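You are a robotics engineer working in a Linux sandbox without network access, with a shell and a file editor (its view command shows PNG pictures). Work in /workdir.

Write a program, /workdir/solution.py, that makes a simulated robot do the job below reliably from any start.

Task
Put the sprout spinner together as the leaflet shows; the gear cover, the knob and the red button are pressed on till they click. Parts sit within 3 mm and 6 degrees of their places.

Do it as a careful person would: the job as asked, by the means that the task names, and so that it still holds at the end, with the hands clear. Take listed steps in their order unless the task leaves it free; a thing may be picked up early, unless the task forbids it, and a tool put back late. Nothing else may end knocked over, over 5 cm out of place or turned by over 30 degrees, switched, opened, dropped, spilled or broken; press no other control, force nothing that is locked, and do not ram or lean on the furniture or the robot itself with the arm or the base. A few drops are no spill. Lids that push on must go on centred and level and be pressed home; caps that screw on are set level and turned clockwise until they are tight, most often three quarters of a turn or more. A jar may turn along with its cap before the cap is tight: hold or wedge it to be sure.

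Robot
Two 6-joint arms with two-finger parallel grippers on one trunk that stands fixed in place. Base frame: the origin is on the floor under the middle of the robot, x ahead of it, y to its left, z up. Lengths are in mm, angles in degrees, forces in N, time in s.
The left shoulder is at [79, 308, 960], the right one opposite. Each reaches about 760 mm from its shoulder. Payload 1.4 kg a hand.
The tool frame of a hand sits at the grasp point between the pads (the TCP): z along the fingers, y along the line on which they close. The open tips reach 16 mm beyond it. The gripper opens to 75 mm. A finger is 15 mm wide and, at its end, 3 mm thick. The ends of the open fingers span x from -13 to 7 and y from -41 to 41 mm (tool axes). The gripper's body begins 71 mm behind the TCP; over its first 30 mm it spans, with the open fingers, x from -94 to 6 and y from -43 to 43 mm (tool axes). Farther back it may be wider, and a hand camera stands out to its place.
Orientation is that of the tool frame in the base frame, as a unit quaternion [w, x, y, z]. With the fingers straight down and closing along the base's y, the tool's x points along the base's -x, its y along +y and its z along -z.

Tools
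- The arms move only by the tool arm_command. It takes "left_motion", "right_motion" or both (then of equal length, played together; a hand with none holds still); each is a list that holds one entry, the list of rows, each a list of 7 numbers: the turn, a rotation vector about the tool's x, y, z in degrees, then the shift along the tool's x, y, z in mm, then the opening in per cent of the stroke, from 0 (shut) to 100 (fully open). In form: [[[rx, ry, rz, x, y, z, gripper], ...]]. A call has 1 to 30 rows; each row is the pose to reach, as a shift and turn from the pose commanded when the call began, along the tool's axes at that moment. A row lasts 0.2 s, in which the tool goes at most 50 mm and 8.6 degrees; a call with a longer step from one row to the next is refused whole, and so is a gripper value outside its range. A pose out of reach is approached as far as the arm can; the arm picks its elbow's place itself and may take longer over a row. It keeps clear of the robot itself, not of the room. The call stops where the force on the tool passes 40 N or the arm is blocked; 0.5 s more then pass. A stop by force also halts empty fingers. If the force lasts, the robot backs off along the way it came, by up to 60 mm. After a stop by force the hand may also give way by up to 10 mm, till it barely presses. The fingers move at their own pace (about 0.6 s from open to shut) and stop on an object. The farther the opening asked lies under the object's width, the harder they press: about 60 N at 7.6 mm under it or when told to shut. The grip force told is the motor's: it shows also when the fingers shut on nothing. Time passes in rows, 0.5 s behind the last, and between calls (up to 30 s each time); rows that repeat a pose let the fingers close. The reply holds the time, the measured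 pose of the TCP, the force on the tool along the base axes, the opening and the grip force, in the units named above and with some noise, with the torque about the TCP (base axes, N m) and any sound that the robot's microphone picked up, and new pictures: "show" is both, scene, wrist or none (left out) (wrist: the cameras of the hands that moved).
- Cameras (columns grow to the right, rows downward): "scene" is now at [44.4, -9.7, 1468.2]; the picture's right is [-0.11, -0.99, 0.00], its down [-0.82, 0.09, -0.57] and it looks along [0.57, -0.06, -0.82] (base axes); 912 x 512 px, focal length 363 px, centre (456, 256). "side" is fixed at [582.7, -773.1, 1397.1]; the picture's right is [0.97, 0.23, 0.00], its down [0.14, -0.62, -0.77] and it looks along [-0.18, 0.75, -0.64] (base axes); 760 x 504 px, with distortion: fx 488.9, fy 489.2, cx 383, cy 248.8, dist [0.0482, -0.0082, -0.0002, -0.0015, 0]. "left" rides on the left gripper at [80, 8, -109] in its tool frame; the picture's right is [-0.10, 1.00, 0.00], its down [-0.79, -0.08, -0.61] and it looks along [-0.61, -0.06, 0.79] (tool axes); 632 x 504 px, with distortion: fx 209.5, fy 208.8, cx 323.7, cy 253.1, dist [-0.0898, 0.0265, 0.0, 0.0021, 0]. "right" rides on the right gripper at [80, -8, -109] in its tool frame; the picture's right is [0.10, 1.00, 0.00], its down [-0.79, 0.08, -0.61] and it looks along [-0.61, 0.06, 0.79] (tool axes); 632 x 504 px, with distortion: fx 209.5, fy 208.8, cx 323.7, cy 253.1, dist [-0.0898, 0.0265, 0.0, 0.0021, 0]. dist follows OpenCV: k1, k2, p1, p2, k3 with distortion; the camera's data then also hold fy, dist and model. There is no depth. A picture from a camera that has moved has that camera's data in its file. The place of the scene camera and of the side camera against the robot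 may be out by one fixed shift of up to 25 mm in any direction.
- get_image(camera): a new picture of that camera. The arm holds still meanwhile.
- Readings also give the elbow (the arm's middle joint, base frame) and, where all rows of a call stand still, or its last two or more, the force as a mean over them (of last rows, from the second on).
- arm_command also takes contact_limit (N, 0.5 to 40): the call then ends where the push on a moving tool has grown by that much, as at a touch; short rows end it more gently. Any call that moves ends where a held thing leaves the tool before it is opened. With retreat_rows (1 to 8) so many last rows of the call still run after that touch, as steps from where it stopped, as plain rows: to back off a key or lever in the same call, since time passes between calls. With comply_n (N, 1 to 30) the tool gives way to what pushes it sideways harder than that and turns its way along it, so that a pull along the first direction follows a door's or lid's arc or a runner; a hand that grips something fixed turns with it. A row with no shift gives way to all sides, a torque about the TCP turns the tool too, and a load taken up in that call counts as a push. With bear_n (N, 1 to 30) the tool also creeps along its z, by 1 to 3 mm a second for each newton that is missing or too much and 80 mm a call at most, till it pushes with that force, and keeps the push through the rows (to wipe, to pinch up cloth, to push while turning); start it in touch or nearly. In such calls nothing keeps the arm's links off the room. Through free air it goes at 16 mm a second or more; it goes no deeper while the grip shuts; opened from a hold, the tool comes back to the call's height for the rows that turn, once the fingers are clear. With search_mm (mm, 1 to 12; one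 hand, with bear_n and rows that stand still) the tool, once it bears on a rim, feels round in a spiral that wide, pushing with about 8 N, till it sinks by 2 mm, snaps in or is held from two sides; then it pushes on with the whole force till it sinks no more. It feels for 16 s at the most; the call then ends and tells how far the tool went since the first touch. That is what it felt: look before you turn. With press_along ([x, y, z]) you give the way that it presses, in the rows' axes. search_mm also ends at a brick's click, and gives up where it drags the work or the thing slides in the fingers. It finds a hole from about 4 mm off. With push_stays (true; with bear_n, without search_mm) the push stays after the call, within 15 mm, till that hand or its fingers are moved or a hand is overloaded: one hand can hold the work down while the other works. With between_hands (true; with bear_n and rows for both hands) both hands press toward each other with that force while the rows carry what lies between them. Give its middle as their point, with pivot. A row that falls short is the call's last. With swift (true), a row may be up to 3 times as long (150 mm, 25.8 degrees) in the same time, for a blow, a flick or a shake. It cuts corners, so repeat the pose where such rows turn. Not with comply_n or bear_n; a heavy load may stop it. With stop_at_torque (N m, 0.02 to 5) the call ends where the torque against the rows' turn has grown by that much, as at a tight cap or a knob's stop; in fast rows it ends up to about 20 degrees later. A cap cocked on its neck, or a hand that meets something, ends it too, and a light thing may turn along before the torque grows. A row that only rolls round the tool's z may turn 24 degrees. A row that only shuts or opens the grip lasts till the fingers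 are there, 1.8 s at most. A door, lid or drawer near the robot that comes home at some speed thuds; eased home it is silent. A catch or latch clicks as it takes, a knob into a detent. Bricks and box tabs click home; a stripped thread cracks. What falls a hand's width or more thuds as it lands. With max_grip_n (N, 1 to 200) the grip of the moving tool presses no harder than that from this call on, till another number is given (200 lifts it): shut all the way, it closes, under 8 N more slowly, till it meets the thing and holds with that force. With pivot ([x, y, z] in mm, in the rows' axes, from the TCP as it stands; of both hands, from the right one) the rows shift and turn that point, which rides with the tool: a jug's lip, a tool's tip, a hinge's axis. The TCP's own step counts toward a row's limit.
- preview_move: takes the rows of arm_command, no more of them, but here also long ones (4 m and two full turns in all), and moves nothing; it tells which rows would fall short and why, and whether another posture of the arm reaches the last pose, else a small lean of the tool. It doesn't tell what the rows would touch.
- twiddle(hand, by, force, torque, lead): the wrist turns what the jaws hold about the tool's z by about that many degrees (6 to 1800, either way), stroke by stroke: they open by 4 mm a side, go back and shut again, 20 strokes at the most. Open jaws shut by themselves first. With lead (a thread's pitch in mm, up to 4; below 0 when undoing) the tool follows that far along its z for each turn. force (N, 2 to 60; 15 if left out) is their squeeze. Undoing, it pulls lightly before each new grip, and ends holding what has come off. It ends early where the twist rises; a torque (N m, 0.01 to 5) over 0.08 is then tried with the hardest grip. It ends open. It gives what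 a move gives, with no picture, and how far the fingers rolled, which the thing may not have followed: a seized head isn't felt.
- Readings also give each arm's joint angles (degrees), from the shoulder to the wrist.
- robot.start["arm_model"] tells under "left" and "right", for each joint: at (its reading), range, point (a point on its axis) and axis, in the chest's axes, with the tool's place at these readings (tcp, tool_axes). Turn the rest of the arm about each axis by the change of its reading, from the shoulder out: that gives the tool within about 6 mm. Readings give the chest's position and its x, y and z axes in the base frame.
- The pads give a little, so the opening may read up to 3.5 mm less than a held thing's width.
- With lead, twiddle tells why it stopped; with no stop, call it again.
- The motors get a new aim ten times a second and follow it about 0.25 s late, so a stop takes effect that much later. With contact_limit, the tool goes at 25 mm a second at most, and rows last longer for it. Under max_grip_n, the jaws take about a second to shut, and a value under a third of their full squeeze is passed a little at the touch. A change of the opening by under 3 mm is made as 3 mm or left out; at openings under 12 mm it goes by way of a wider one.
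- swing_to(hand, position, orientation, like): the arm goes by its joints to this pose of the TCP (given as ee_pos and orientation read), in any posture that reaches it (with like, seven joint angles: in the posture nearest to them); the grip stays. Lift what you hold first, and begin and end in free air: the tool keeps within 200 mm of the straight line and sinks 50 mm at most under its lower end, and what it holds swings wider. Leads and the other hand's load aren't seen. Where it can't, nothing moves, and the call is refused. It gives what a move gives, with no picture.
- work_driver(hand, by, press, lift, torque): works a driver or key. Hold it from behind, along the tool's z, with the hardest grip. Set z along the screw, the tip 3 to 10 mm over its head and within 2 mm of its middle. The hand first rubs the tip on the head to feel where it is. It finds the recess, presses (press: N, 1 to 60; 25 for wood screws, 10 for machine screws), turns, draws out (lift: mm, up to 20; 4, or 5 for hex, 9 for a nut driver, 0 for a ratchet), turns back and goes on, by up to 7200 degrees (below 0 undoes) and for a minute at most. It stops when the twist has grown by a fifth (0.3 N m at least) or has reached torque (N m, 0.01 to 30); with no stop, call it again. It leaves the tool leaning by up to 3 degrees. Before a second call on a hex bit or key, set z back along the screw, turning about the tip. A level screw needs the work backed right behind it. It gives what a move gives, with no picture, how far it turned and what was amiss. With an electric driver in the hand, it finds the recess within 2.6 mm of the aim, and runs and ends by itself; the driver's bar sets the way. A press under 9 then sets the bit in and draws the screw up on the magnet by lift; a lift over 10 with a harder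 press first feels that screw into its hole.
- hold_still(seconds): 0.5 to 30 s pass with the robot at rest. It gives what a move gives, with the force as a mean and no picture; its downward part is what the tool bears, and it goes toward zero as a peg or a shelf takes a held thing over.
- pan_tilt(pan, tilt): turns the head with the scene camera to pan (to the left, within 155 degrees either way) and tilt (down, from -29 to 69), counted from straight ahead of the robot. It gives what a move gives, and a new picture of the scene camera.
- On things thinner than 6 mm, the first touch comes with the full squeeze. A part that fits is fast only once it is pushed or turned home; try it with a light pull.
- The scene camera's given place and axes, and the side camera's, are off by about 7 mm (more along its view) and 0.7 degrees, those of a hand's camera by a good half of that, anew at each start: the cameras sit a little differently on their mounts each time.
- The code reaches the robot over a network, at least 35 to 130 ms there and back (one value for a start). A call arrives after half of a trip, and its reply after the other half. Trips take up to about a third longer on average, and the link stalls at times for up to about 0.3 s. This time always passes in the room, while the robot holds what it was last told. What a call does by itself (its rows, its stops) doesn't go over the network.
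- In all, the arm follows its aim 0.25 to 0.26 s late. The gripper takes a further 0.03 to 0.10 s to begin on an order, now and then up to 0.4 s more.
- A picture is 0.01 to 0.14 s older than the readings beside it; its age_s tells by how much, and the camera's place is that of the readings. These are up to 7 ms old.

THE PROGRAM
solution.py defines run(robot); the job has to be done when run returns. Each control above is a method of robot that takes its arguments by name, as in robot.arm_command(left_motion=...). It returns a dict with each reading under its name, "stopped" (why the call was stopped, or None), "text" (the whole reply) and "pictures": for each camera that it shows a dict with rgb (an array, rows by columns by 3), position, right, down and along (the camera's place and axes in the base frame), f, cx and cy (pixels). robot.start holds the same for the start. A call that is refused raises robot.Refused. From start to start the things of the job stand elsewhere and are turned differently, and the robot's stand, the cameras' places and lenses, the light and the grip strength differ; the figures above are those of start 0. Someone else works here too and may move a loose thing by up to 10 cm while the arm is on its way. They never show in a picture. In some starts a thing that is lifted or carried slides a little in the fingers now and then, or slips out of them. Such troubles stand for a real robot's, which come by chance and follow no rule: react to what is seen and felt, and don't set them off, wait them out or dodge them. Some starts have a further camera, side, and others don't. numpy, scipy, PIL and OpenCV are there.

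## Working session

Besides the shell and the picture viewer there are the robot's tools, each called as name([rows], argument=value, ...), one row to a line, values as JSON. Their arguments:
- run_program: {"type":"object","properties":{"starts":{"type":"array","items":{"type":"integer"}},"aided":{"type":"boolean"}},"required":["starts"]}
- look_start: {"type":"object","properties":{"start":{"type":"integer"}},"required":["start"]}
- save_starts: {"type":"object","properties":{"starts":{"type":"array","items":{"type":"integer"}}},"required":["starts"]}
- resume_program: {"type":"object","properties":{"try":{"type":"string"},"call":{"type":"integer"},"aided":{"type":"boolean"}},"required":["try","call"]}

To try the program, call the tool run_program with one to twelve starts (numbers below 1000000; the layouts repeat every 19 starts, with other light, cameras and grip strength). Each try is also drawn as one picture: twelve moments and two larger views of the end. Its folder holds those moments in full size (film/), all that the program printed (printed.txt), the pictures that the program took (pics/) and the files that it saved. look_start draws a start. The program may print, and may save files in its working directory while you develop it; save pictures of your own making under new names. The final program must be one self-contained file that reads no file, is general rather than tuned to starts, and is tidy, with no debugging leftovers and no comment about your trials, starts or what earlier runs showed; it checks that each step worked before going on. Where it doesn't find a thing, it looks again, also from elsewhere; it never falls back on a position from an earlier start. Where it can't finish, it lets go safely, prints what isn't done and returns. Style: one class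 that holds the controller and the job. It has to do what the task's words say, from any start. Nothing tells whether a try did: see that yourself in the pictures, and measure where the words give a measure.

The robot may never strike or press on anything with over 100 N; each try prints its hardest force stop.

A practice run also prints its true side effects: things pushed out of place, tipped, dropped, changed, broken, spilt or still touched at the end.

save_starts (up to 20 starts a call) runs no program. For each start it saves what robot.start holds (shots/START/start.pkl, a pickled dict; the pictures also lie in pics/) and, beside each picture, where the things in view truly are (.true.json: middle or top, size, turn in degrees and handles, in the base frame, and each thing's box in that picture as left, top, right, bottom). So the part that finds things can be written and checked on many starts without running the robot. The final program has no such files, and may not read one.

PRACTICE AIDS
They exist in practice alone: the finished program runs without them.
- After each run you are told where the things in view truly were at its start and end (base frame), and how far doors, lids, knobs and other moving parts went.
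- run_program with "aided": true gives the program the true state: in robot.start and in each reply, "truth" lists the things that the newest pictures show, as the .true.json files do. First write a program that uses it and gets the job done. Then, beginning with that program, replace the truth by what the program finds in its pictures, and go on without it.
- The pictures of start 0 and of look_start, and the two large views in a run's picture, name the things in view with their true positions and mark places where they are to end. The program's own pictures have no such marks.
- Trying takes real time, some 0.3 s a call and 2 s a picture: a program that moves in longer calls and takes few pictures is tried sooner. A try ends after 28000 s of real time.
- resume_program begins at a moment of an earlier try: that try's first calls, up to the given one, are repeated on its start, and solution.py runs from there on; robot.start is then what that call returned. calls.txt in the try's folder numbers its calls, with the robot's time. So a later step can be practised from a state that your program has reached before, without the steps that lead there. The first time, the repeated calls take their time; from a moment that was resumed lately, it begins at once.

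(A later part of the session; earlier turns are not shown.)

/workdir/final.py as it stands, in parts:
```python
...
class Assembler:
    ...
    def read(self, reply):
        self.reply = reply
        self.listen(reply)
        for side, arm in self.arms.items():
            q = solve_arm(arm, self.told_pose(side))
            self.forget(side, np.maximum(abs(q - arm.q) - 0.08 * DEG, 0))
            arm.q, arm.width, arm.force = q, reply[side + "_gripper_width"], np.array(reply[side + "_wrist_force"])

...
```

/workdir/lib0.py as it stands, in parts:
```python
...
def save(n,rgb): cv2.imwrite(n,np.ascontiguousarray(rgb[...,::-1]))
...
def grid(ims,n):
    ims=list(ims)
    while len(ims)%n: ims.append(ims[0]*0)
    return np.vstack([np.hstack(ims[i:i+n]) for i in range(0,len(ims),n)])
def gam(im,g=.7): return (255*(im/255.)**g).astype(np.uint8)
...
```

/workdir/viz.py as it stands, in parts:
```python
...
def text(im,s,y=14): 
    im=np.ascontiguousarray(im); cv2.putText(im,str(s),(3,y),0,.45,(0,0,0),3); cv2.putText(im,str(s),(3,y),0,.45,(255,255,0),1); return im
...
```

run_program(starts=[113,114,115,116,117,118,119,120,121,122])

```text
start 113: the program ran to its end; ended at 964 s after 369 calls; force stops 0; side effects: none; picture: runs/031_start113/film.png
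truly, at the start (base frame, mm): spinner bowl middle [526.0, 49.0, 799.0], turned -90.0 degrees; spinner basket middle [545.0, 240.0, 783.0], turned -90.0 degrees; drive plate middle [447.0, 443.0, 765.0], turned 10.0 degrees; spinner lid middle [532.0, -186.0, 763.0], turned -90.0 degrees; small gear middle [329.0, 172.0, 766.0], turned -21.0 degrees; large gear middle [363.0, -192.0, 771.0], turned 179.0 degrees; spinner crank middle [502.0, -321.0, 767.0], turned 177.0 degrees; gear cover middle [379.0, 258.0, 763.0], turned 19.0 degrees; crank knob middle [389.0, -367.0, 751.0], turned -177.0 degrees; brake button middle [452.0, 336.0, 763.0], turned 97.0 degrees; spinner board middle [476.0, 49.0, 755.0], turned -90.0 degrees; checked napkin middle [520.0, -442.0, 761.0], its own corners [[527.0, -397.0, 741.0], [417.0, -420.0, 742.0], [545.0, -450.0, 780.0], [609.0, -496.0, 741.0]], 27% lying open
truly, at the end (base frame, mm): spinner bowl middle [445.0, -6.0, 799.0], turned -90.0 degrees; spinner basket middle [445.0, -6.0, 790.0], turned -89.0 degrees; drive plate middle [444.0, -6.0, 820.0], turned 178.0 degrees; spinner lid middle [444.0, -6.0, 839.0], turned -90.0 degrees; small gear middle [444.0, -6.0, 833.0], turned 81.0 degrees; large gear middle [444.0, -38.0, 851.0], turned 179.0 degrees; spinner crank middle [444.0, -16.0, 866.0], turned 89.0 degrees; gear cover middle [444.0, -28.0, 844.0], turned -90.0 degrees; crank knob middle [444.0, 8.0, 876.0], turned 36.0 degrees; brake button middle [444.0, 41.0, 844.0], turned -113.0 degrees; checked napkin middle [520.0, -442.0, 761.0], its own corners [[527.0, -397.0, 741.0], [417.0, -420.0, 742.0], [545.0, -450.0, 780.0], [609.0, -496.0, 741.0]], 27% lying open
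truly, parts that move: door lever turns from 0 (shut) to 40 (open) degrees: -0 at the start, -0 to -0 on the way, -0 at the end

start 114: the program ran to its end; ended at 1056 s after 421 calls; force stops 0; side effects: none; picture: runs/031_start114/film.png
truly, at the start (base frame, mm): spinner bowl middle [589.0, -30.0, 799.0], turned 6.0 degrees; spinner basket middle [644.0, 160.0, 783.0], turned -90.0 degrees; drive plate middle [564.0, 300.0, 765.0], turned -90.0 degrees; spinner lid middle [620.0, -340.0, 763.0], turned 81.0 degrees; small gear middle [445.0, -163.0, 766.0], turned 157.0 degrees; large gear middle [479.0, -242.0, 771.0], turned -70.0 degrees; spinner crank middle [451.0, -334.0, 767.0], turned 52.0 degrees; gear cover middle [451.0, 188.0, 763.0], turned 103.0 degrees; crank knob middle [471.0, -428.0, 769.0], turned -27.0 degrees; brake button middle [470.0, 308.0, 763.0], turned -70.0 degrees; door lever middle [289.0, 622.0, 1021.0], turned to -0.0 degrees (shut 0.0, open 40.0); door middle [0.0, 622.0, 999.0], turned to 0.0 degrees (shut 0.0, open 100.0); spinner board middle [574.0, -30.0, 755.0], turned -90.0 degrees
truly, at the end (base frame, mm): spinner bowl middle [495.0, 1.0, 799.0], turned 7.0 degrees; spinner basket middle [495.0, 1.0, 790.0], turned -166.0 degrees; drive plate middle [495.0, 1.0, 820.0], turned -158.0 degrees; spinner lid middle [494.0, 1.0, 839.0], turned 7.0 degrees; small gear middle [495.0, 1.0, 833.0], turned 108.0 degrees; large gear middle [526.0, 6.0, 851.0], turned -85.0 degrees; spinner crank middle [505.0, 3.0, 866.0], turned -174.0 degrees; gear cover middle [516.0, 4.0, 844.0], turned 7.0 degrees; crank knob middle [480.0, 1.0, 876.0], turned 35.0 degrees; brake button middle [448.0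, -4.0, 844.0], turned 68.0 degrees; door lever middle [289.0, 622.0, 1021.0], turned to -0.0 degrees (shut 0.0, open 40.0)
truly, parts that move: door lever turns from 0 (shut) to 40 (open) degrees: -0 at the start, -0 to -0 on the way, -0 at the end; door turns from 0 (shut) to 100 (open) degrees: 0 at the start, 0 to 0 on the way, 0 at the end

start 115: the program ran to its end; ended at 1200 s after 461 calls; force stops 0; side effects: none; picture: runs/031_start115/film.png
truly, at the start (base frame, mm): spinner bowl middle [574.0, -30.0, 799.0], turned -90.0 degrees; spinner basket middle [583.0, 173.0, 783.0], turned 1.0 degrees; drive plate middle [429.0, 355.0, 765.0], turned -107.0 degrees; spinner lid middle [579.0, -265.0, 763.0], turned -90.0 degrees; small gear middle [442.0, -35.0, 766.0], turned -40.0 degrees; large gear middle [400.0, -333.0, 771.0], turned -61.0 degrees; spinner crank middle [534.0, -413.0, 767.0], turned -67.0 degrees; gear cover middle [426.0, 113.0, 763.0], turned 47.0 degrees; crank knob middle [474.0, -407.0, 769.0], turned 152.0 degrees; brake button middle [532.0, 266.0, 763.0], turned 12.0 degrees; door lever middle [239.0, 622.0, 1021.0], turned to -0.0 degrees (shut 0.0, open 40.0); spinner board middle [524.0, -30.0, 755.0], turned -90.0 degrees; door middle [-50.0, 622.0, 999.0], turned to 0.0 degrees (shut 0.0, open 100.0); checked napkin middle [570.0, -542.0, 761.0], its own corners [[577.0, -497.0, 741.0], [467.0, -520.0, 742.0], [595.0, -550.0, 780.0], [659.0, -596.0, 741.0]], 27% lying open
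truly, at the end (base frame, mm): spinner bowl middle [444.0, -33.0, 799.0], turned -60.0 degrees; spinner basket middle [445.0, -34.0, 790.0], turned -78.0 degrees; drive plate middle [445.0, -33.0, 820.0], turned 118.0 degrees; spinner lid middle [445.0, -33.0, 839.0], turned -60.0 degrees; small gear middle [445.0, -33.0, 833.0], turned 126.0 degrees; large gear middle [461.0, -62.0, 851.0], turned 129.0 degrees; spinner crank middle [447.0, -44.0, 866.0], turned 128.0 degrees; gear cover middle [456.0, -52.0, 844.0], turned -60.0 degrees; crank knob middle [432.0, -25.0, 876.0], turned -83.0 degrees; brake button middle [421.0, 8.0, 844.0], turned 42.0 degrees; door lever middle [239.0, 622.0, 1021.0], turned to -0.0 degrees (shut 0.0, open 40.0); checked napkin middle [570.0, -542.0, 761.0], its own corners [[577.0, -497.0, 741.0], [467.0, -520.0, 742.0], [595.0, -550.0, 780.0], [659.0, -596.0, 741.0]], 27% lying open
truly, parts that move: door lever turns from 0 (shut) to 40 (open) degrees: -0 at the start, -0 to -0 on the way, -0 at the end; door turns from 0 (shut) to 100 (open) degrees: 0 at the start, 0 to 0 on the way, 0 at the end
the right arm was stopped: stopped in row 22 (right hand): the held thing left the tool; the commanded pose is now the measured one

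start 116: the program ran to its end; ended at 992 s after 373 calls; force stops 0; side effects: none; picture: runs/031_start116/film.png
truly, at the start (base frame, mm): spinner bowl middle [524.0, -30.0, 799.0], turned -90.0 degrees; spinner basket middle [544.0, 160.0, 783.0], turned -90.0 degrees; drive plate middle [525.0, 348.0, 765.0], turned -128.0 degrees; spinner lid middle [529.0, -265.0, 763.0], turned -90.0 degrees; small gear middle [358.0, 123.0, 766.0], turned -57.0 degrees; large gear middle [403.0, -244.0, 771.0], turned -14.0 degrees; spinner crank middle [354.0, -347.0, 767.0], turned 171.0 degrees; gear cover middle [388.0, -27.0, 763.0], turned 9.0 degrees; crank knob middle [480.0, -407.0, 769.0], turned 13.0 degrees; brake button middle [390.0, 300.0, 763.0], turned -23.0 degrees; spinner board middle [474.0, -30.0, 755.0], turned -90.0 degrees; checked napkin middle [520.0, -542.0, 761.0], its own corners [[527.0, -497.0, 741.0], [417.0, -520.0, 742.0], [545.0, -550.0, 780.0], [609.0, -596.0, 741.0]], 27% lying open
truly, at the end (base frame, mm): spinner bowl middle [442.0, 2.0, 799.0], turned -63.0 degrees; spinner basket middle [442.0, 2.0, 790.0], turned -172.0 degrees; drive plate middle [442.0, 2.0, 820.0], turned 41.0 degrees; spinner lid middle [442.0, 2.0, 839.0], turned -62.0 degrees; large gear middle [456.0, -26.0, 851.0], turned -58.0 degrees; spinner crank middle [445.0, -8.0, 866.0], turned 121.0 degrees; gear cover middle [452.0, -17.0, 844.0], turned -61.0 degrees; crank knob middle [433.0, 13.0, 876.0], turned 44.0 degrees; brake button middle [420.0, 44.0, 844.0], turned 4.0 degrees; door lever middle [189.0, 622.0, 1021.0], turned to -0.0 degrees (shut 0.0, open 40.0); checked napkin middle [520.0, -542.0, 761.0],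 its own corners [[527.0, -497.0, 741.0], [417.0, -520.0, 742.0], [545.0, -550.0, 780.0], [609.0, -596.0, 741.0]], 27% lying open
truly, parts that move: door lever turns from 0 (shut) to 40 (open) degrees: -0 at the start, -0 to -0 on the way, -0 at the end

start 117: the program ran to its end; ended at 1318 s after 522 calls; force stops 0; side effects: none; picture: runs/031_start117/film.png
truly, at the start (base frame, mm): spinner bowl middle [574.0, 20.0, 799.0], turned -90.0 degrees; spinner basket middle [594.0, 210.0, 783.0], turned -90.0 degrees; drive plate middle [531.0, 382.0, 765.0], turned -70.0 degrees; spinner lid middle [579.0, -215.0, 763.0], turned -90.0 degrees; small gear middle [441.0, 79.0, 766.0], turned -60.0 degrees; large gear middle [421.0, -431.0, 755.0], turned -74.0 degrees; spinner crank middle [417.0, -294.0, 767.0], turned 87.0 degrees; gear cover middle [421.0, -34.0, 763.0], turned -15.0 degrees; crank knob middle [434.0, -194.0, 769.0], turned 169.0 degrees; brake button middle [401.0, 389.0, 763.0], turned 8.0 degrees; spinner board middle [524.0, 20.0, 755.0], turned -90.0 degrees
truly, at the end (base frame, mm): spinner bowl middle [468.0, 6.0, 799.0], turned -88.0 degrees; spinner basket middle [468.0, 5.0, 790.0], turned 158.0 degrees; drive plate middle [468.0, 6.0, 820.0], turned -177.0 degrees; spinner lid middle [468.0, 6.0, 839.0], turned -88.0 degrees; small gear middle [468.0, 6.0, 833.0], turned 93.0 degrees; large gear middle [470.0, -26.0, 851.0], turned -88.0 degrees; spinner crank middle [470.0, -4.0, 866.0], turned 91.0 degrees; gear cover middle [469.0, -16.0, 844.0], turned -88.0 degrees; crank knob middle [469.0, 20.0, 876.0], turned -112.0 degrees; brake button middle [467.0, 53.0, 844.0], turned 177.0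 degrees; door lever middle [239.0, 672.0, 1021.0], turned to -0.0 degrees (shut 0.0, open 40.0); checked napkin middle [575.0, -496.0, 758.0], its own corners [[573.0, -439.0, 741.0], [469.0, -483.0, 742.0], [590.0, -497.0, 772.0], [659.0, -546.0, 741.0]], 27% lying open
truly, parts that move: door lever turns from 0 (shut) to 40 (open) degrees: -0 at the start, -0 to -0 on the way, -0 at the end
the bowl is no longer where it was

start 118: the program ran to its end; ended at 1256 s after 507 calls; force stops 0; side effects: none; picture: runs/031_start118/film.png
truly, at the start (base frame, mm): spinner bowl middle [598.0, -35.0, 799.0], turned -24.0 degrees; spinner basket middle [651.0, 200.0, 783.0], turned -82.0 degrees; drive plate middle [562.0, 367.0, 765.0], turned 3.0 degrees; spinner lid middle [629.0, -265.0, 763.0], turned -90.0 degrees; small gear middle [449.0, 38.0, 766.0], turned 133.0 degrees; large gear middle [454.0, -276.0, 771.0], turned -62.0 degrees; spinner crank middle [444.0, -429.0, 767.0], turned 175.0 degrees; gear cover middle [497.0, 137.0, 763.0], turned -164.0 degrees; crank knob middle [555.0, -396.0, 769.0], turned 20.0 degrees; brake button middle [498.0, 261.0, 763.0], turned 8.0 degrees; door lever middle [289.0, 622.0, 1021.0], turned to -0.0 degrees (shut 0.0, open 40.0); door middle [0.0, 622.0, 999.0], turned to 0.0 degrees (shut 0.0, open 100.0); spinner board middle [574.0, -30.0, 755.0], turned -90.0 degrees
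truly, at the end (base frame, mm): spinner bowl middle [494.0, 15.0, 799.0], turned -23.0 degrees; spinner basket middle [495.0, 15.0, 790.0], turned -164.0 degrees; drive plate middle [494.0, 15.0, 820.0], turned -18.0 degrees; spinner lid middle [494.0, 15.0, 839.0], turned -23.0 degrees; small gear middle [494.0, 15.0, 833.0], turned 64.0 degrees; large gear middle [524.0, 3.0, 851.0], turned -25.0 degrees; spinner crank middle [504.0, 12.0, 866.0], turned 156.0 degrees; gear cover middle [514.0, 7.0, 844.0], turned -22.0 degrees; crank knob middle [482.0, 22.0, 876.0], turned 169.0 degrees; brake button middle [451.0, 33.0, 844.0], turned 64.0 degrees; door lever middle [289.0, 622.0, 1021.0], turned to -0.0 degrees (shut 0.0, open 40.0); checked napkin middle [620.0, -542.0, 761.0], its own corners [[627.0, -497.0, 741.0], [517.0, -520.0, 742.0], [645.0, -550.0, 780.0], [709.0, -596.0, 741.0]], 27% lying open
truly, parts that move: door lever turns from 0 (shut) to 40 (open) degrees: -0 at the start, -0 to -0 on the way, -0 at the end; door turns from 0 (shut) to 100 (open) degrees: 0 at the start, 0 to 0 on the way, 0 at the end

start 119: the program ran to its end; ended at 1168 s after 452 calls; force stops 0; side effects: none; picture: runs/031_start119/film.png
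truly, at the start (base frame, mm): spinner bowl middle [571.0, -46.0, 799.0], turned -90.0 degrees; spinner basket middle [590.0, 144.0, 783.0], turned -90.0 degrees; drive plate middle [524.0, 312.0, 765.0], turned -89.0 degrees; spinner lid middle [594.0, -311.0, 763.0], turned 90.0 degrees; small gear middle [514.0, -176.0, 766.0], turned 34.0 degrees; large gear middle [463.0, -265.0, 771.0], turned 47.0 degrees; spinner crank middle [403.0, -354.0, 767.0], turned -152.0 degrees; gear cover middle [399.0, -9.0, 763.0], turned -30.0 degrees; crank knob middle [470.0, -395.0, 769.0], turned 132.0 degrees; brake button middle [400.0, 262.0, 763.0], turned 45.0 degrees; door lever middle [239.0, 622.0, 1021.0], turned to -0.0 degrees (shut 0.0, open 40.0); spinner board middle [521.0, -46.0, 755.0], turned -90.0 degrees; door middle [-50.0, 622.0, 999.0], turned to 0.0 degrees (shut 0.0, open 100.0); checked napkin middle [570.0, -542.0, 761.0], its own corners [[577.0, -497.0, 741.0], [467.0, -520.0, 742.0], [595.0, -550.0, 780.0], [659.0, -596.0, 741.0]], 27% lying open
truly, at the end (base frame, mm): spinner bowl middle [465.0, 10.0, 799.0], turned -89.0 degrees; spinner basket middle [465.0, 10.0, 790.0], turned -30.0 degrees; drive plate middle [465.0, 10.0, 820.0], turned -86.0 degrees; spinner lid middle [465.0, 10.0, 839.0], turned 91.0 degrees; small gear middle [465.0, 10.0, 833.0], turned 92.0 degrees; large gear middle [464.0, 42.0, 851.0], turned 91.0 degrees; spinner crank middle [465.0, 20.0, 866.0], turned -89.0 degrees; gear cover middle [465.0, 32.0, 844.0], turned 91.0 degrees; crank knob middle [465.0, -4.0, 876.0], turned 144.0 degrees; brake button middle [466.0, -37.0, 844.0], turned -105.0 degrees; door lever middle [239.0, 622.0, 1021.0],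 turned to -0.0 degrees (shut 0.0, open 40.0); checked napkin middle [570.0, -542.0, 761.0], its own corners [[577.0, -497.0, 741.0], [467.0, -520.0, 742.0], [595.0, -550.0, 780.0], [659.0, -596.0, 741.0]], 27% lying open
truly, parts that move: door lever turns from 0 (shut) to 40 (open) degrees: -0 at the start, -0 to -0 on the way, -0 at the end; door turns from 0 (shut) to 100 (open) degrees: 0 at the start, 0 to 0 on the way, 0 at the end
the gear cover is no longer where it was
the gear cover has been moved

start 120: the program ran to its end; ended at 1065 s after 413 calls; force stops 0; side effects: none; picture: runs/031_start120/film.png
truly, at the start (base frame, mm): spinner bowl middle [574.0, -30.0, 799.0], turned -90.0 degrees; spinner basket middle [608.0, 153.0, 783.0], turned 95.0 degrees; drive plate middle [544.0, 394.0, 760.0], turned 56.0 degrees; spinner lid middle [579.0, -265.0, 763.0], turned -90.0 degrees; small gear middle [419.0, 98.0, 766.0], turned -156.0 degrees; large gear middle [439.0, -230.0, 771.0], turned -90.0 degrees; spinner crank middle [439.0, -321.0, 767.0], turned -90.0 degrees; gear cover middle [442.0, -75.0, 763.0], turned -6.0 degrees; crank knob middle [508.0, -417.0, 769.0], turned 138.0 degrees; brake button middle [654.0, 254.0, 763.0], turned 5.0 degrees; door lever middle [239.0, 622.0, 1021.0], turned to -0.0 degrees (shut 0.0, open 40.0); door middle [-50.0, 622.0, 999.0], turned to 0.0 degrees (shut 0.0, open 100.0); checked napkin middle [570.0, -542.0, 761.0], its own corners [[577.0, -497.0, 741.0], [467.0, -520.0, 742.0], [595.0, -550.0, 780.0], [659.0, -596.0, 741.0]], 27% lying open
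truly, at the end (base frame, mm): spinner bowl middle [445.0, -11.0, 799.0], turned -90.0 degrees; spinner basket middle [445.0, -12.0, 790.0], turned 9.0 degrees; drive plate middle [445.0, -12.0, 820.0], turned -1.0 degrees; spinner lid middle [446.0, -12.0, 839.0], turned -90.0 degrees; small gear middle [445.0, -12.0, 833.0], turned -91.0 degrees; large gear middle [446.0, -44.0, 851.0], turned 91.0 degrees; spinner crank middle [446.0, -22.0, 866.0], turned 90.0 degrees; gear cover middle [446.0, -34.0, 844.0], turned -90.0 degrees; crank knob middle [446.0, 2.0, 876.0], turned -97.0 degrees; brake button middle [445.0, 35.0, 844.0], turned -93.0 degrees; door lever middle [239.0, 622.0, 1021.0], turned to -0.0 degrees (shut 0.0, open 40.0); checked napkin middle [570.0, -542.0, 761.0], its own corners [[577.0, -497.0, 741.0], [467.0, -520.0, 742.0], [595.0, -550.0, 780.0], [659.0, -596.0, 741.0]], 27% lying open
truly, parts that move: door lever turns from 0 (shut) to 40 (open) degrees: -0 at the start, -0 to -0 on the way, -0 at the end; door turns from 0 (shut) to 100 (open) degrees: 0 at the start, 0 to 0 on the way, 0 at the end

start 121: the program ran to its end; ended at 1049 s after 405 calls; force stops 0; side effects: none; picture: runs/031_start121/film.png
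truly, at the start (base frame, mm): spinner bowl middle [574.0, 20.0, 799.0], turned -90.0 degrees; spinner basket middle [570.0, 208.0, 783.0], turned -6.0 degrees; drive plate middle [478.0, 383.0, 765.0], turned 23.0 degrees; spinner lid middle [579.0, -215.0, 763.0], turned -90.0 degrees; small gear middle [376.0, -219.0, 766.0], turned 60.0 degrees; large gear middle [439.0, -180.0, 771.0], turned -90.0 degrees; spinner crank middle [464.0, -256.0, 767.0], turned 60.0 degrees; gear cover middle [414.0, 8.0, 763.0], turned 12.0 degrees; crank knob middle [479.0, -319.0, 769.0], turned 94.0 degrees; brake button middle [604.0, 385.0, 763.0], turned 179.0 degrees; door lever middle [239.0, 672.0, 1021.0], turned to -0.0 degrees (shut 0.0, open 40.0); door middle [-50.0, 672.0, 999.0], turned to 0.0 degrees (shut 0.0, open 100.0); checked napkin middle [570.0, -492.0, 761.0], its own corners [[577.0, -447.0, 741.0], [467.0, -470.0, 742.0], [595.0, -500.0, 780.0], [659.0, -546.0, 741.0]], 27% lying open
truly, at the end (base frame, mm): spinner bowl middle [456.0, -1.0, 799.0], turned -75.0 degrees; spinner basket middle [456.0, -1.0, 790.0], turned -62.0 degrees; drive plate middle [457.0, 0.0, 820.0], turned -165.0 degrees; spinner lid middle [456.0, -1.0, 839.0], turned -75.0 degrees; small gear middle [457.0, 0.0, 833.0], turned 23.0 degrees; large gear middle [465.0, -32.0, 851.0], turned 106.0 degrees; spinner crank middle [459.0, -11.0, 866.0], turned 105.0 degrees; gear cover middle [462.0, -22.0, 844.0], turned -75.0 degrees; crank knob middle [453.0, 12.0, 876.0], turned 97.0 degrees; brake button middle [444.0, 45.0, 844.0], turned 135.0 degrees; door lever middle [239.0, 672.0, 1021.0], turned to -0.0 degrees (shut 0.0, open 40.0); checked napkin middle [570.0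, -492.0, 761.0], its own corners [[577.0, -447.0, 741.0], [467.0, -470.0, 742.0], [595.0, -500.0, 780.0], [659.0, -546.0, 741.0]], 27% lying open
truly, parts that move: door lever turns from 0 (shut) to 40 (open) degrees: -0 at the start, -0 to -0 on the way, -0 at the end; door turns from 0 (shut) to 100 (open) degrees: 0 at the start, 0 to 0 on the way, 0 at the end

start 122: the program ran to its end; ended at 1204 s after 464 calls; force stops 0; side effects: none; picture: runs/031_start122/film.png
truly, at the start (base frame, mm): spinner bowl middle [624.0, 20.0, 799.0], turned -90.0 degrees; spinner basket middle [644.0, 210.0, 783.0], turned -90.0 degrees; drive plate middle [517.0, 399.0, 765.0], turned -132.0 degrees; spinner lid middle [627.0, -236.0, 763.0], turned 179.0 degrees; small gear middle [478.0, -51.0, 766.0], turned -109.0 degrees; large gear middle [446.0, -389.0, 767.0], turned 111.0 degrees; spinner crank middle [489.0, -271.0, 767.0], turned -90.0 degrees; gear cover middle [483.0, 120.0, 763.0], turned 110.0 degrees; crank knob middle [564.0, -342.0, 769.0], turned -113.0 degrees; brake button middle [678.0, 335.0, 763.0], turned -136.0 degrees; door lever middle [289.0, 672.0, 1021.0], turned to -0.0 degrees (shut 0.0, open 40.0); door middle [0.0, 672.0, 999.0], turned to 0.0 degrees (shut 0.0, open 100.0); checked napkin middle [620.0, -492.0, 761.0], its own corners [[627.0, -447.0, 741.0], [517.0, -470.0, 742.0], [645.0, -500.0, 780.0], [709.0, -546.0, 741.0]], 27% lying open
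truly, at the end (base frame, mm): spinner bowl middle [484.0, 0.0, 799.0], turned -46.0 degrees; spinner basket middle [484.0, 0.0, 790.0], turned -168.0 degrees; drive plate middle [483.0, 0.0, 820.0], turned 135.0 degrees; spinner lid middle [483.0, 0.0, 839.0], turned -45.0 degrees; small gear middle [483.0, 0.0, 833.0], turned 135.0 degrees; large gear middle [506.0, -23.0, 851.0], turned 135.0 degrees; spinner crank middle [491.0, -7.0, 866.0], turned 135.0 degrees; gear cover middle [499.0, -15.0, 844.0], turned -44.0 degrees; crank knob middle [474.0, 10.0, 876.0], turned -2.0 degrees; brake button middle [450.0, 34.0, 844.0], turned -152.0 degrees; door lever middle [289.0, 672.0, 1021.0], turned to -0.0 degrees (shut 0.0, open 40.0); checked napkin middle [620.0, -492.0, 761.0], its own corners [[627.0, -447.0, 741.0], [517.0, -470.0, 742.0], [645.0, -500.0, 780.0], [709.0, -546.0, 741.0]], 27% lying open
truly, parts that move: door lever turns from 0 (shut) to 40 (open) degrees: -0 at the start, -0 to -0 on the way, -0 at the end; door turns from 0 (shut) to 100 (open) degrees: 0 at the start, 0 to 0 on the way, 0 at the end
```

```bash
cd /workdir; ls runs/031_start115 runs/031_start115/film; ls runs/031_start115/pics | wc -l; ls runs/031_start115/pics | tail -50 | grep png | tr '\n' ' '; awk '$4!="arm_command" && $4!="get_image"' runs/031_start115/calls.txt
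```

```text
runs/031_start115:
calls.txt
film
film.png
pics
printed.txt
solution.py

runs/031_start115/film:
00_0s.png
01_93s.png
02_138s.png
03_238s.png
04_419s.png
05_544s.png
06_646s.png
07_745s.png
08_875s.png
09_1022s.png
10_1118s.png
11_1200s.png
414
424_scene.png 426_right.png 426_scene.png 430_right.png 432_right.png 433_right.png 434_right.png 435_right.png 440_right.png 443_right.png 450_right.png 456_right.png 464_left.png 465_left.png 466_scene.png 468_left.png 468_scene.png 473_left.png 476_left.png 477_left.png 478_left.png 480_left.png 485_left.png 491_left.png 497_left.png 5 22.3 s pan_tilt
194 518.9 s swing_to
```

View /workdir/runs/031_start115/film.png

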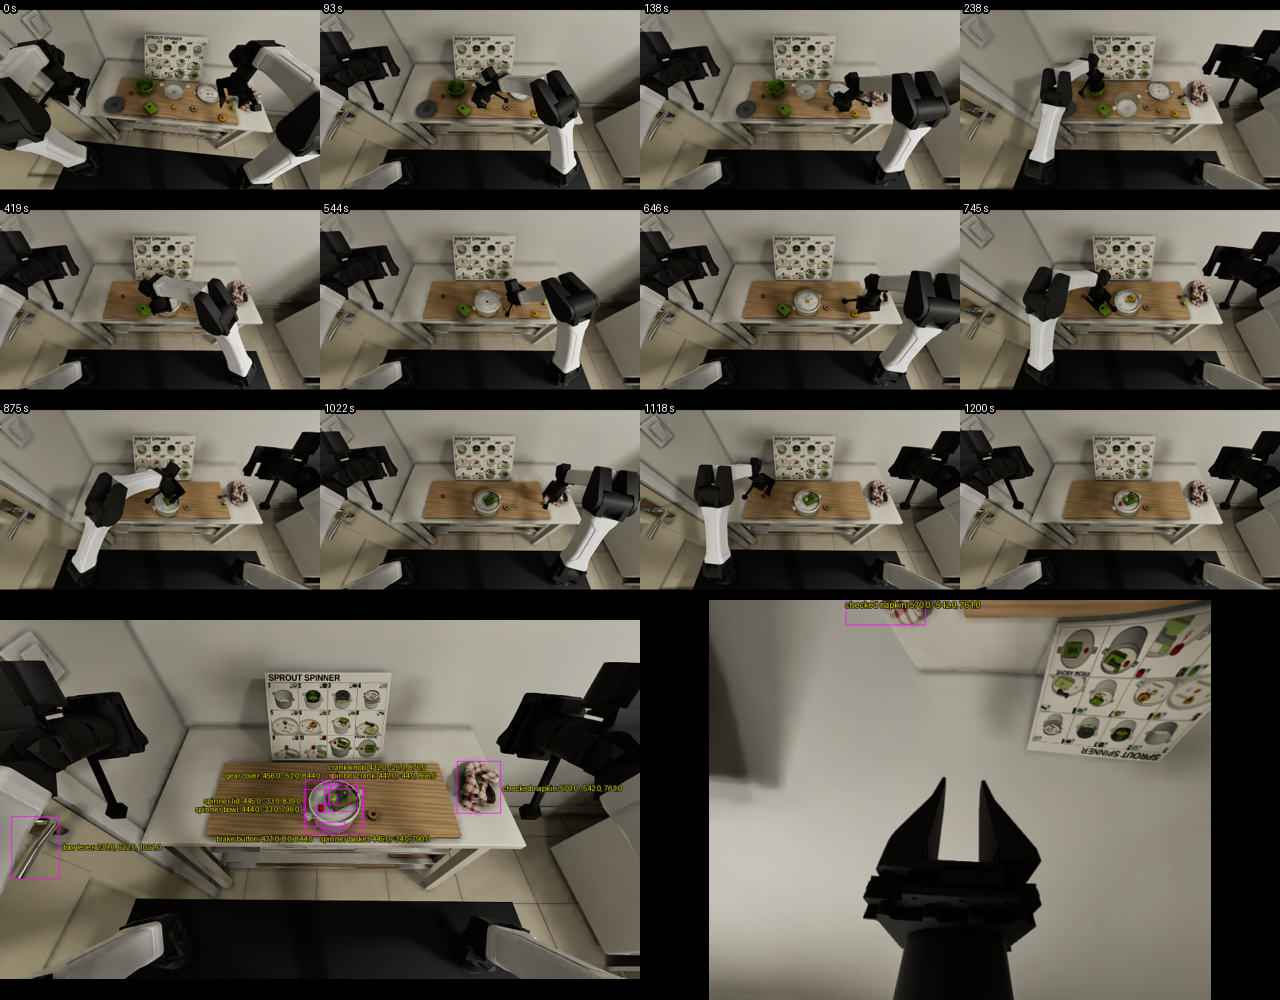

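```bash
cd /workdir; ls runs/031_start115/pics | grep png | tail -42 | tr '\n' ' '; tail -75 runs/031_start115/calls.txt | awk '{printf "%s:%s%s ",$1,int($2),($4=="get_image"?"i":"")}'; cat > t64.py <<'E'
import sys,cv2,numpy as np,glob
from lib0 import save,grid,gam
from viz import text
folder=sys.argv[1]; ims=[]
for n in sys.argv[2:]:
    f=[x for x in glob.glob(f'runs/{folder}/pics/{int(n):03d}_*.png') if 'scene' not in x][0]
    im=cv2.imread(f)[...,::-1]; ims.append(text(cv2.resize(gam(im[60:400,150:490].astype(np.float32),.7),(400,400))[::-1,::-1],f.split('/')[-1]))
save('v/a.png',grid(ims,3))
E
python t64.py 031_start115 440 443 450 456 485 491
```

```text
379_scene.png 380_right.png 380_scene.png 382_right.png 385_right.png 386_right.png 387_right.png 394_right.png 399_right.png 404_right.png 406_right.png 408_right.png 410_right.png 414_right.png 420_right.png 421_right.png 423_right.png 424_scene.png 426_right.png 426_scene.png 430_right.png 432_right.png 433_right.png 434_right.png 435_right.png 440_right.png 443_right.png 450_right.png 456_right.png 464_left.png 465_left.png 466_scene.png 468_left.png 468_scene.png 473_left.png 476_left.png 477_left.png 478_left.png 480_left.png 485_left.png 491_left.png 497_left.png 387:1025 388:1027 389:1030 390:1030i 391:1032 392:1034 393:1036 394:1038 395:1044 396:1047 397:1050 398:1052 399:1054 400:1055i 401:1057 402:1060 403:1060i 404:1063 405:1065 406:1068 407:1070 408:1073 409:1075 410:1075i 411:1078 412:1080 413:1082 414:1084 415:1084i 416:1089 417:1093 418:1095 419:1098 420:1100 421:1102 422:1106 423:1111 424:1115 425:1117i 426:1119 427:1123 428:1125 429:1128 430:1130 431:1133 432:1133i 433:1135 434:1138 435:1139 436:1142 437:1143 438:1150 439:1151 440:1154 441:1157 442:1159 443:1161 444:1162i 445:1164 446:1167 447:1169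 448:1172 449:1174 450:1174i 451:1177 452:1179 453:1181 454:1183 455:1183i 456:1188 457:1190 458:1191 459:1194 460:1195 461:1200 
```

View /workdir/v/a.png

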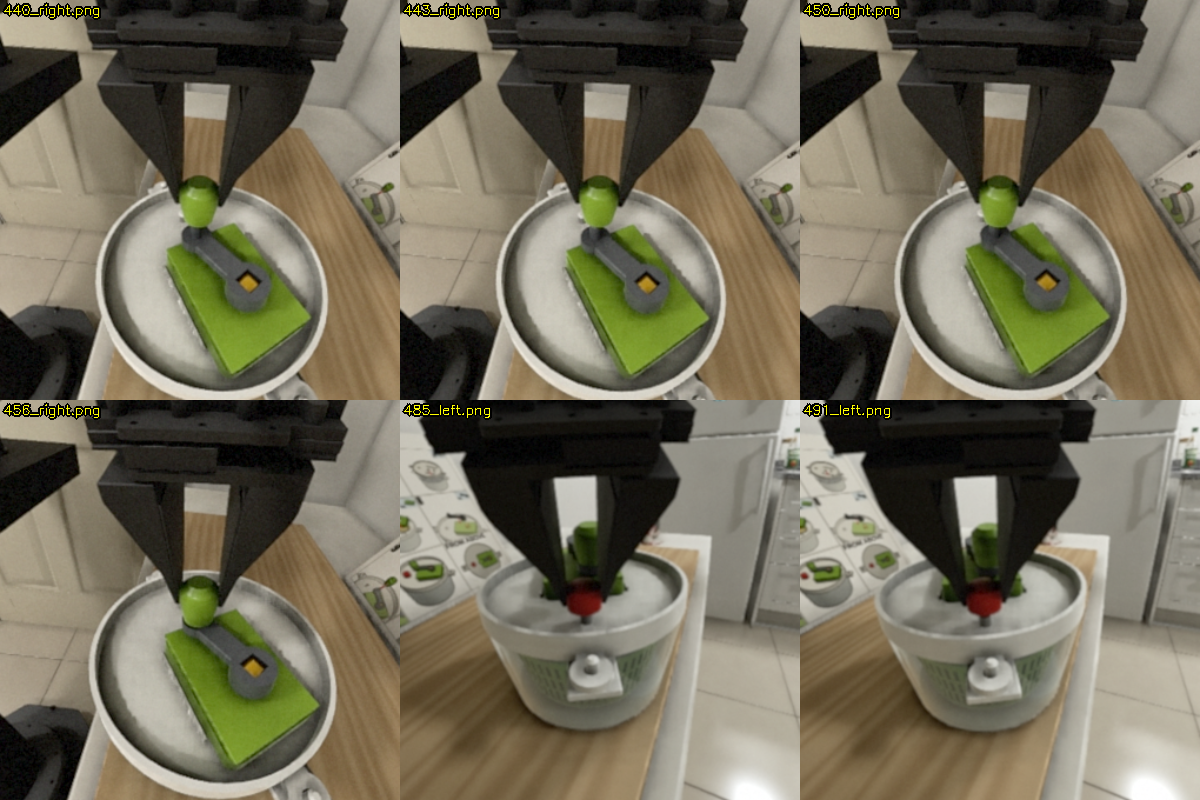

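```bash
cd /workdir; cat > t65.py <<'E'
import glob,re
for f in sorted(glob.glob('runs/02[2-9]_start*/log.txt')+glob.glob('runs/030_start*/log.txt')):
    L=open(f).read().split('\n'); out=[]
    for k,l in enumerate(L):
        if ' point ' in l:
            sw=[]; j=k-1
            while ' WORK ' not in L[j]:
                if 'swivel' in L[j]: sw.append(L[j].split()[3])
                j-=1
            out.append('%s %s sw%s'%(L[j].split()[2],' '.join(l.split()[2:]),sw[::-1]))
    if out: print(f[5:-8].replace('_start',':'),' | '.join(out).replace("'",''))
E
python t65.py | cut -c1-130; ls runs/031_start116/pics | grep png | awk 'NR>60 && NR<125' | grep -v scene | tr '\n' ' '
```

```text
022:57 crank 179.0 -> 179.7 sw[1] | knob 178.1 -> 179.7 sw[5]
022:60 crank 174.1 -> 179.9 sw[6] | knob 177.6 -> 177.6 sw[4]
022:62 crank -173.9 -> -179.3 sw[-6] | knob -179.4 -> 178.1 sw[]
022:63 crank -178.4 -> -179.5 sw[-2] | knob -179.8 -> 179.1 sw[]
022:66 crank 179.6 -> 179.6 sw[0] | knob 178.7 -> 179.0 sw[5, 3]
022:67 crank -171.2 -> -180.0 sw[-9] | knob -178.1 -> 177.7 sw[]
022:68 crank 179.6 -> 179.8 sw[0] | knob 177.9 -> 178.6 sw[4]
022:70 crank -177.9 -> -179.2 sw[-2] | knob -179.0 -> 178.3 sw[]
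022:72 crank -170.6 -> -179.6 sw[-9] | knob -178.8 -> 177.7 sw[]
022:75 crank 172.3 -> 179.7 sw[8] | knob 177.9 -> 179.3 sw[-3]
024:84 crank 178.1 -> -180.0 sw[2] | knob 179.1 -> 179.2 sw[7, 3]
024:88 crank 172.5 -> 179.8 sw[8] | knob 177.8 -> 177.7 sw[3]
024:96 crank -172.9 -> -179.9 sw[-7] | knob -180.0 -> 179.2 sw[3, 3]
024:98 crank -178.8 -> -179.5 sw[-1] | knob -178.2 -> -179.7 sw[]
025:100 crank 171.2 -> 179.6 sw[9] | knob 178.7 -> 178.9 sw[3]
025:102 crank 178.9 -> -179.9 sw[1] | knob 178.8 -> -179.3 sw[5, 3]
025:104 crank -178.9 -> -179.7 sw[-1] | knob 180.0 -> 179.8 sw[]
025:105 crank -175.0 -> -179.7 sw[-5] | knob -179.0 -> 178.0 sw[3]
025:106 crank -167.9 -> -179.8 sw[-12] | knob -179.5 -> 179.0 sw[]
025:108 crank -178.8 -> -179.7 sw[-1] | knob -179.7 -> -178.3 sw[5]
025:110 crank -163.0 -> -179.8 sw[-17] | knob -179.6 -> 178.6 sw[]
025:112 crank 179.5 -> 179.5 sw[0] | knob 178.9 -> 177.8 sw[5]
025:95 crank -179.8 -> -179.6 sw[-0] | knob -179.7 -> 178.8 sw[]
025:97 crank 177.8 -> 179.9 sw[2] | knob 179.4 -> 178.3 sw[]
025:99 crank -171.6 -> -179.7 sw[-8] | knob -176.9 -> -179.7 sw[]
027:0 crank 172.5 -> 179.8 sw[8] | knob 177.2 -> 179.2 sw[4]
027:10 crank -179.9 -> -179.6 sw[-0]
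027:11 crank -175.1 -> -179.4 sw[-5] | knob -179.7 -> 178.9 sw[]
027:13 crank -162.5 -> -179.7 sw[-18] | knob -177.7 -> 179.5 sw[]
027:15 crank -179.0 -> -179.5 sw[-1]
027:17 crank 178.0 -> 180.0 sw[2] | knob 179.2 -> -179.6 sw[]
027:6 crank 170.8 -> 179.7 sw[9]
028:4 crank -170.0 -> -179.4 sw[-10] | knob -179.3 -> -179.2 sw[]
029:6 knob 177.2 -> 179.2 sw[3]
030:15 crank 173.1 -> -179.9 sw[7] | knob -179.9 -> 179.1 sw[]
117_left.png 121_left.png 124_left.png 127_left.png 128_left.png 129_left.png 132_left.png 135_left.png 139_left.png 144_left.png 146_right.png 147_right.png 150_left.png 151_left.png 155_right.png 160_right.png 163_right.png 164_right.png 165_right.png 166_right.png 171_right.png 177_right.png 181_right.png 186_right.png 190_right.png 193_left.png 194_left.png 195_left.png 196_left.png 200_right.png 204_right.png 207_right.png 208_right.png 209_right.png 210_right.png 214_right.png 218_right.png 222_right.png 227_right.png 228_right.png 230_right.png 231_right.png 232_right.png 235_right.png 239_right.png 241_right.png 242_right.png 243_right.png 246_right.png 254_right.png 261_right.png 266_right.png 272_right.png 274_left.png 275_left.png 
```

```bash
cd /workdir; python t64.py 031_start116 218 222 227 254 266 272; cp v/a.png v/b.png; python t64.py 031_start115 394 399 404 406 410 414
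```

```text
(no output)
```

View /workdir/v/b.png

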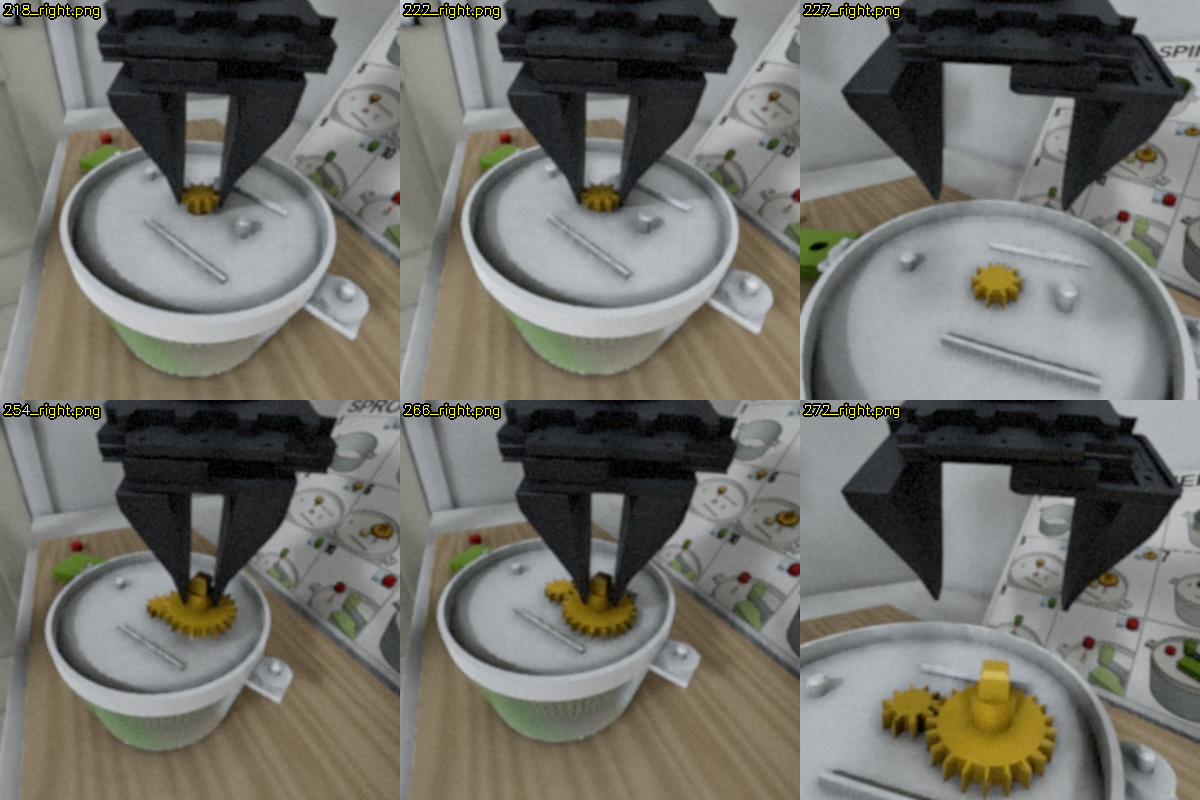

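View /workdir/v/a.png

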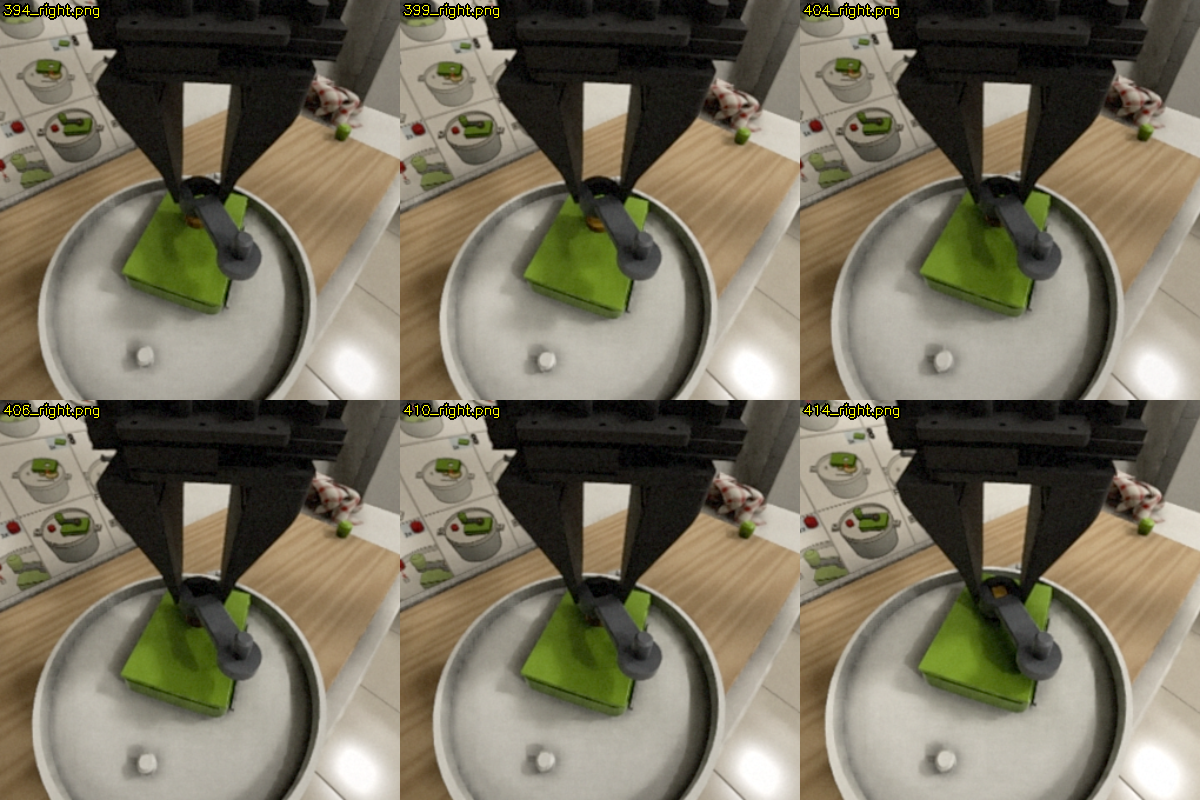

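```bash
cd /workdir && ls && cmp solution.py final_031.py && echo same && wc -l solution.py src/* && ls -d tries/* | tail -20
```

```text
__pycache__
a.out
b.out
ba.py
bare0.pkl
bare1.pkl
build.py
chk.py
cmp.py
consts.py
core.py
crop.py
dev.py
dev0.py
dev1.py
devwrap.py
drops.py
e1.py
e2.py
ed.py
ev.py
final.py
final_023.py
final_031.py
idents
kin.py
lg.sh
lib0.py
m1.py
m2.py
m3.py
m4.py
m5.py
mfit.py
mkid.py
models.py
mont.py
old
par.json
pics
pv.py
runs
shapes.py
shots
smoke.sh
smoke2.sh
solution.py
src
src_015
src_018
src_019
src_020
src_022
src_023
src_024
src_026
src_027
src_031
start0
t1.py
t10.py
t11.py
t12.py
t13.py
t14.py
t15.py
t16.py
t17.py
t18.py
t19.py
t2.py
t20.py
t21.py
t22.py
t23.py
t24.py
t25.py
t26.py
t27.py
t28.py
t29.py
t3.py
t30.py
t31.py
t32.py
t33.py
t34.py
t35.py
t36.py
t37.py
t38.py
t39.py
t4.py
t40.py
t41.py
t42.py
t43.py
t44.py
t45.py
t5.py
t50.py
t51.py
t52.py
t53.py
t54.py
t55.py
t56.py
t57.py
t58.py
t59.py
t6.py
t60.py
t61.py
t62.py
t63.py
t64.py
t65.py
t7.py
t8.py
t9.py
tbare.py
tbare2.py
tid.py
tplan.py
tr.py
tsim.py
ttumble.py
unused.py
v
vis.py
viz.py
same
  2143 solution.py
   271 src/a_geometry.py
   190 src/b_parts.py
   279 src/c_vision.py
    95 src/d_arm.py
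   128 src/e_belief.py
   208 src/f_motion.py
   268 src/g_seeing.py
   219 src/h_planning.py
   485 src/i_job.py
  4286 totalls: cannot access 'tries/*': No such file or directory
```

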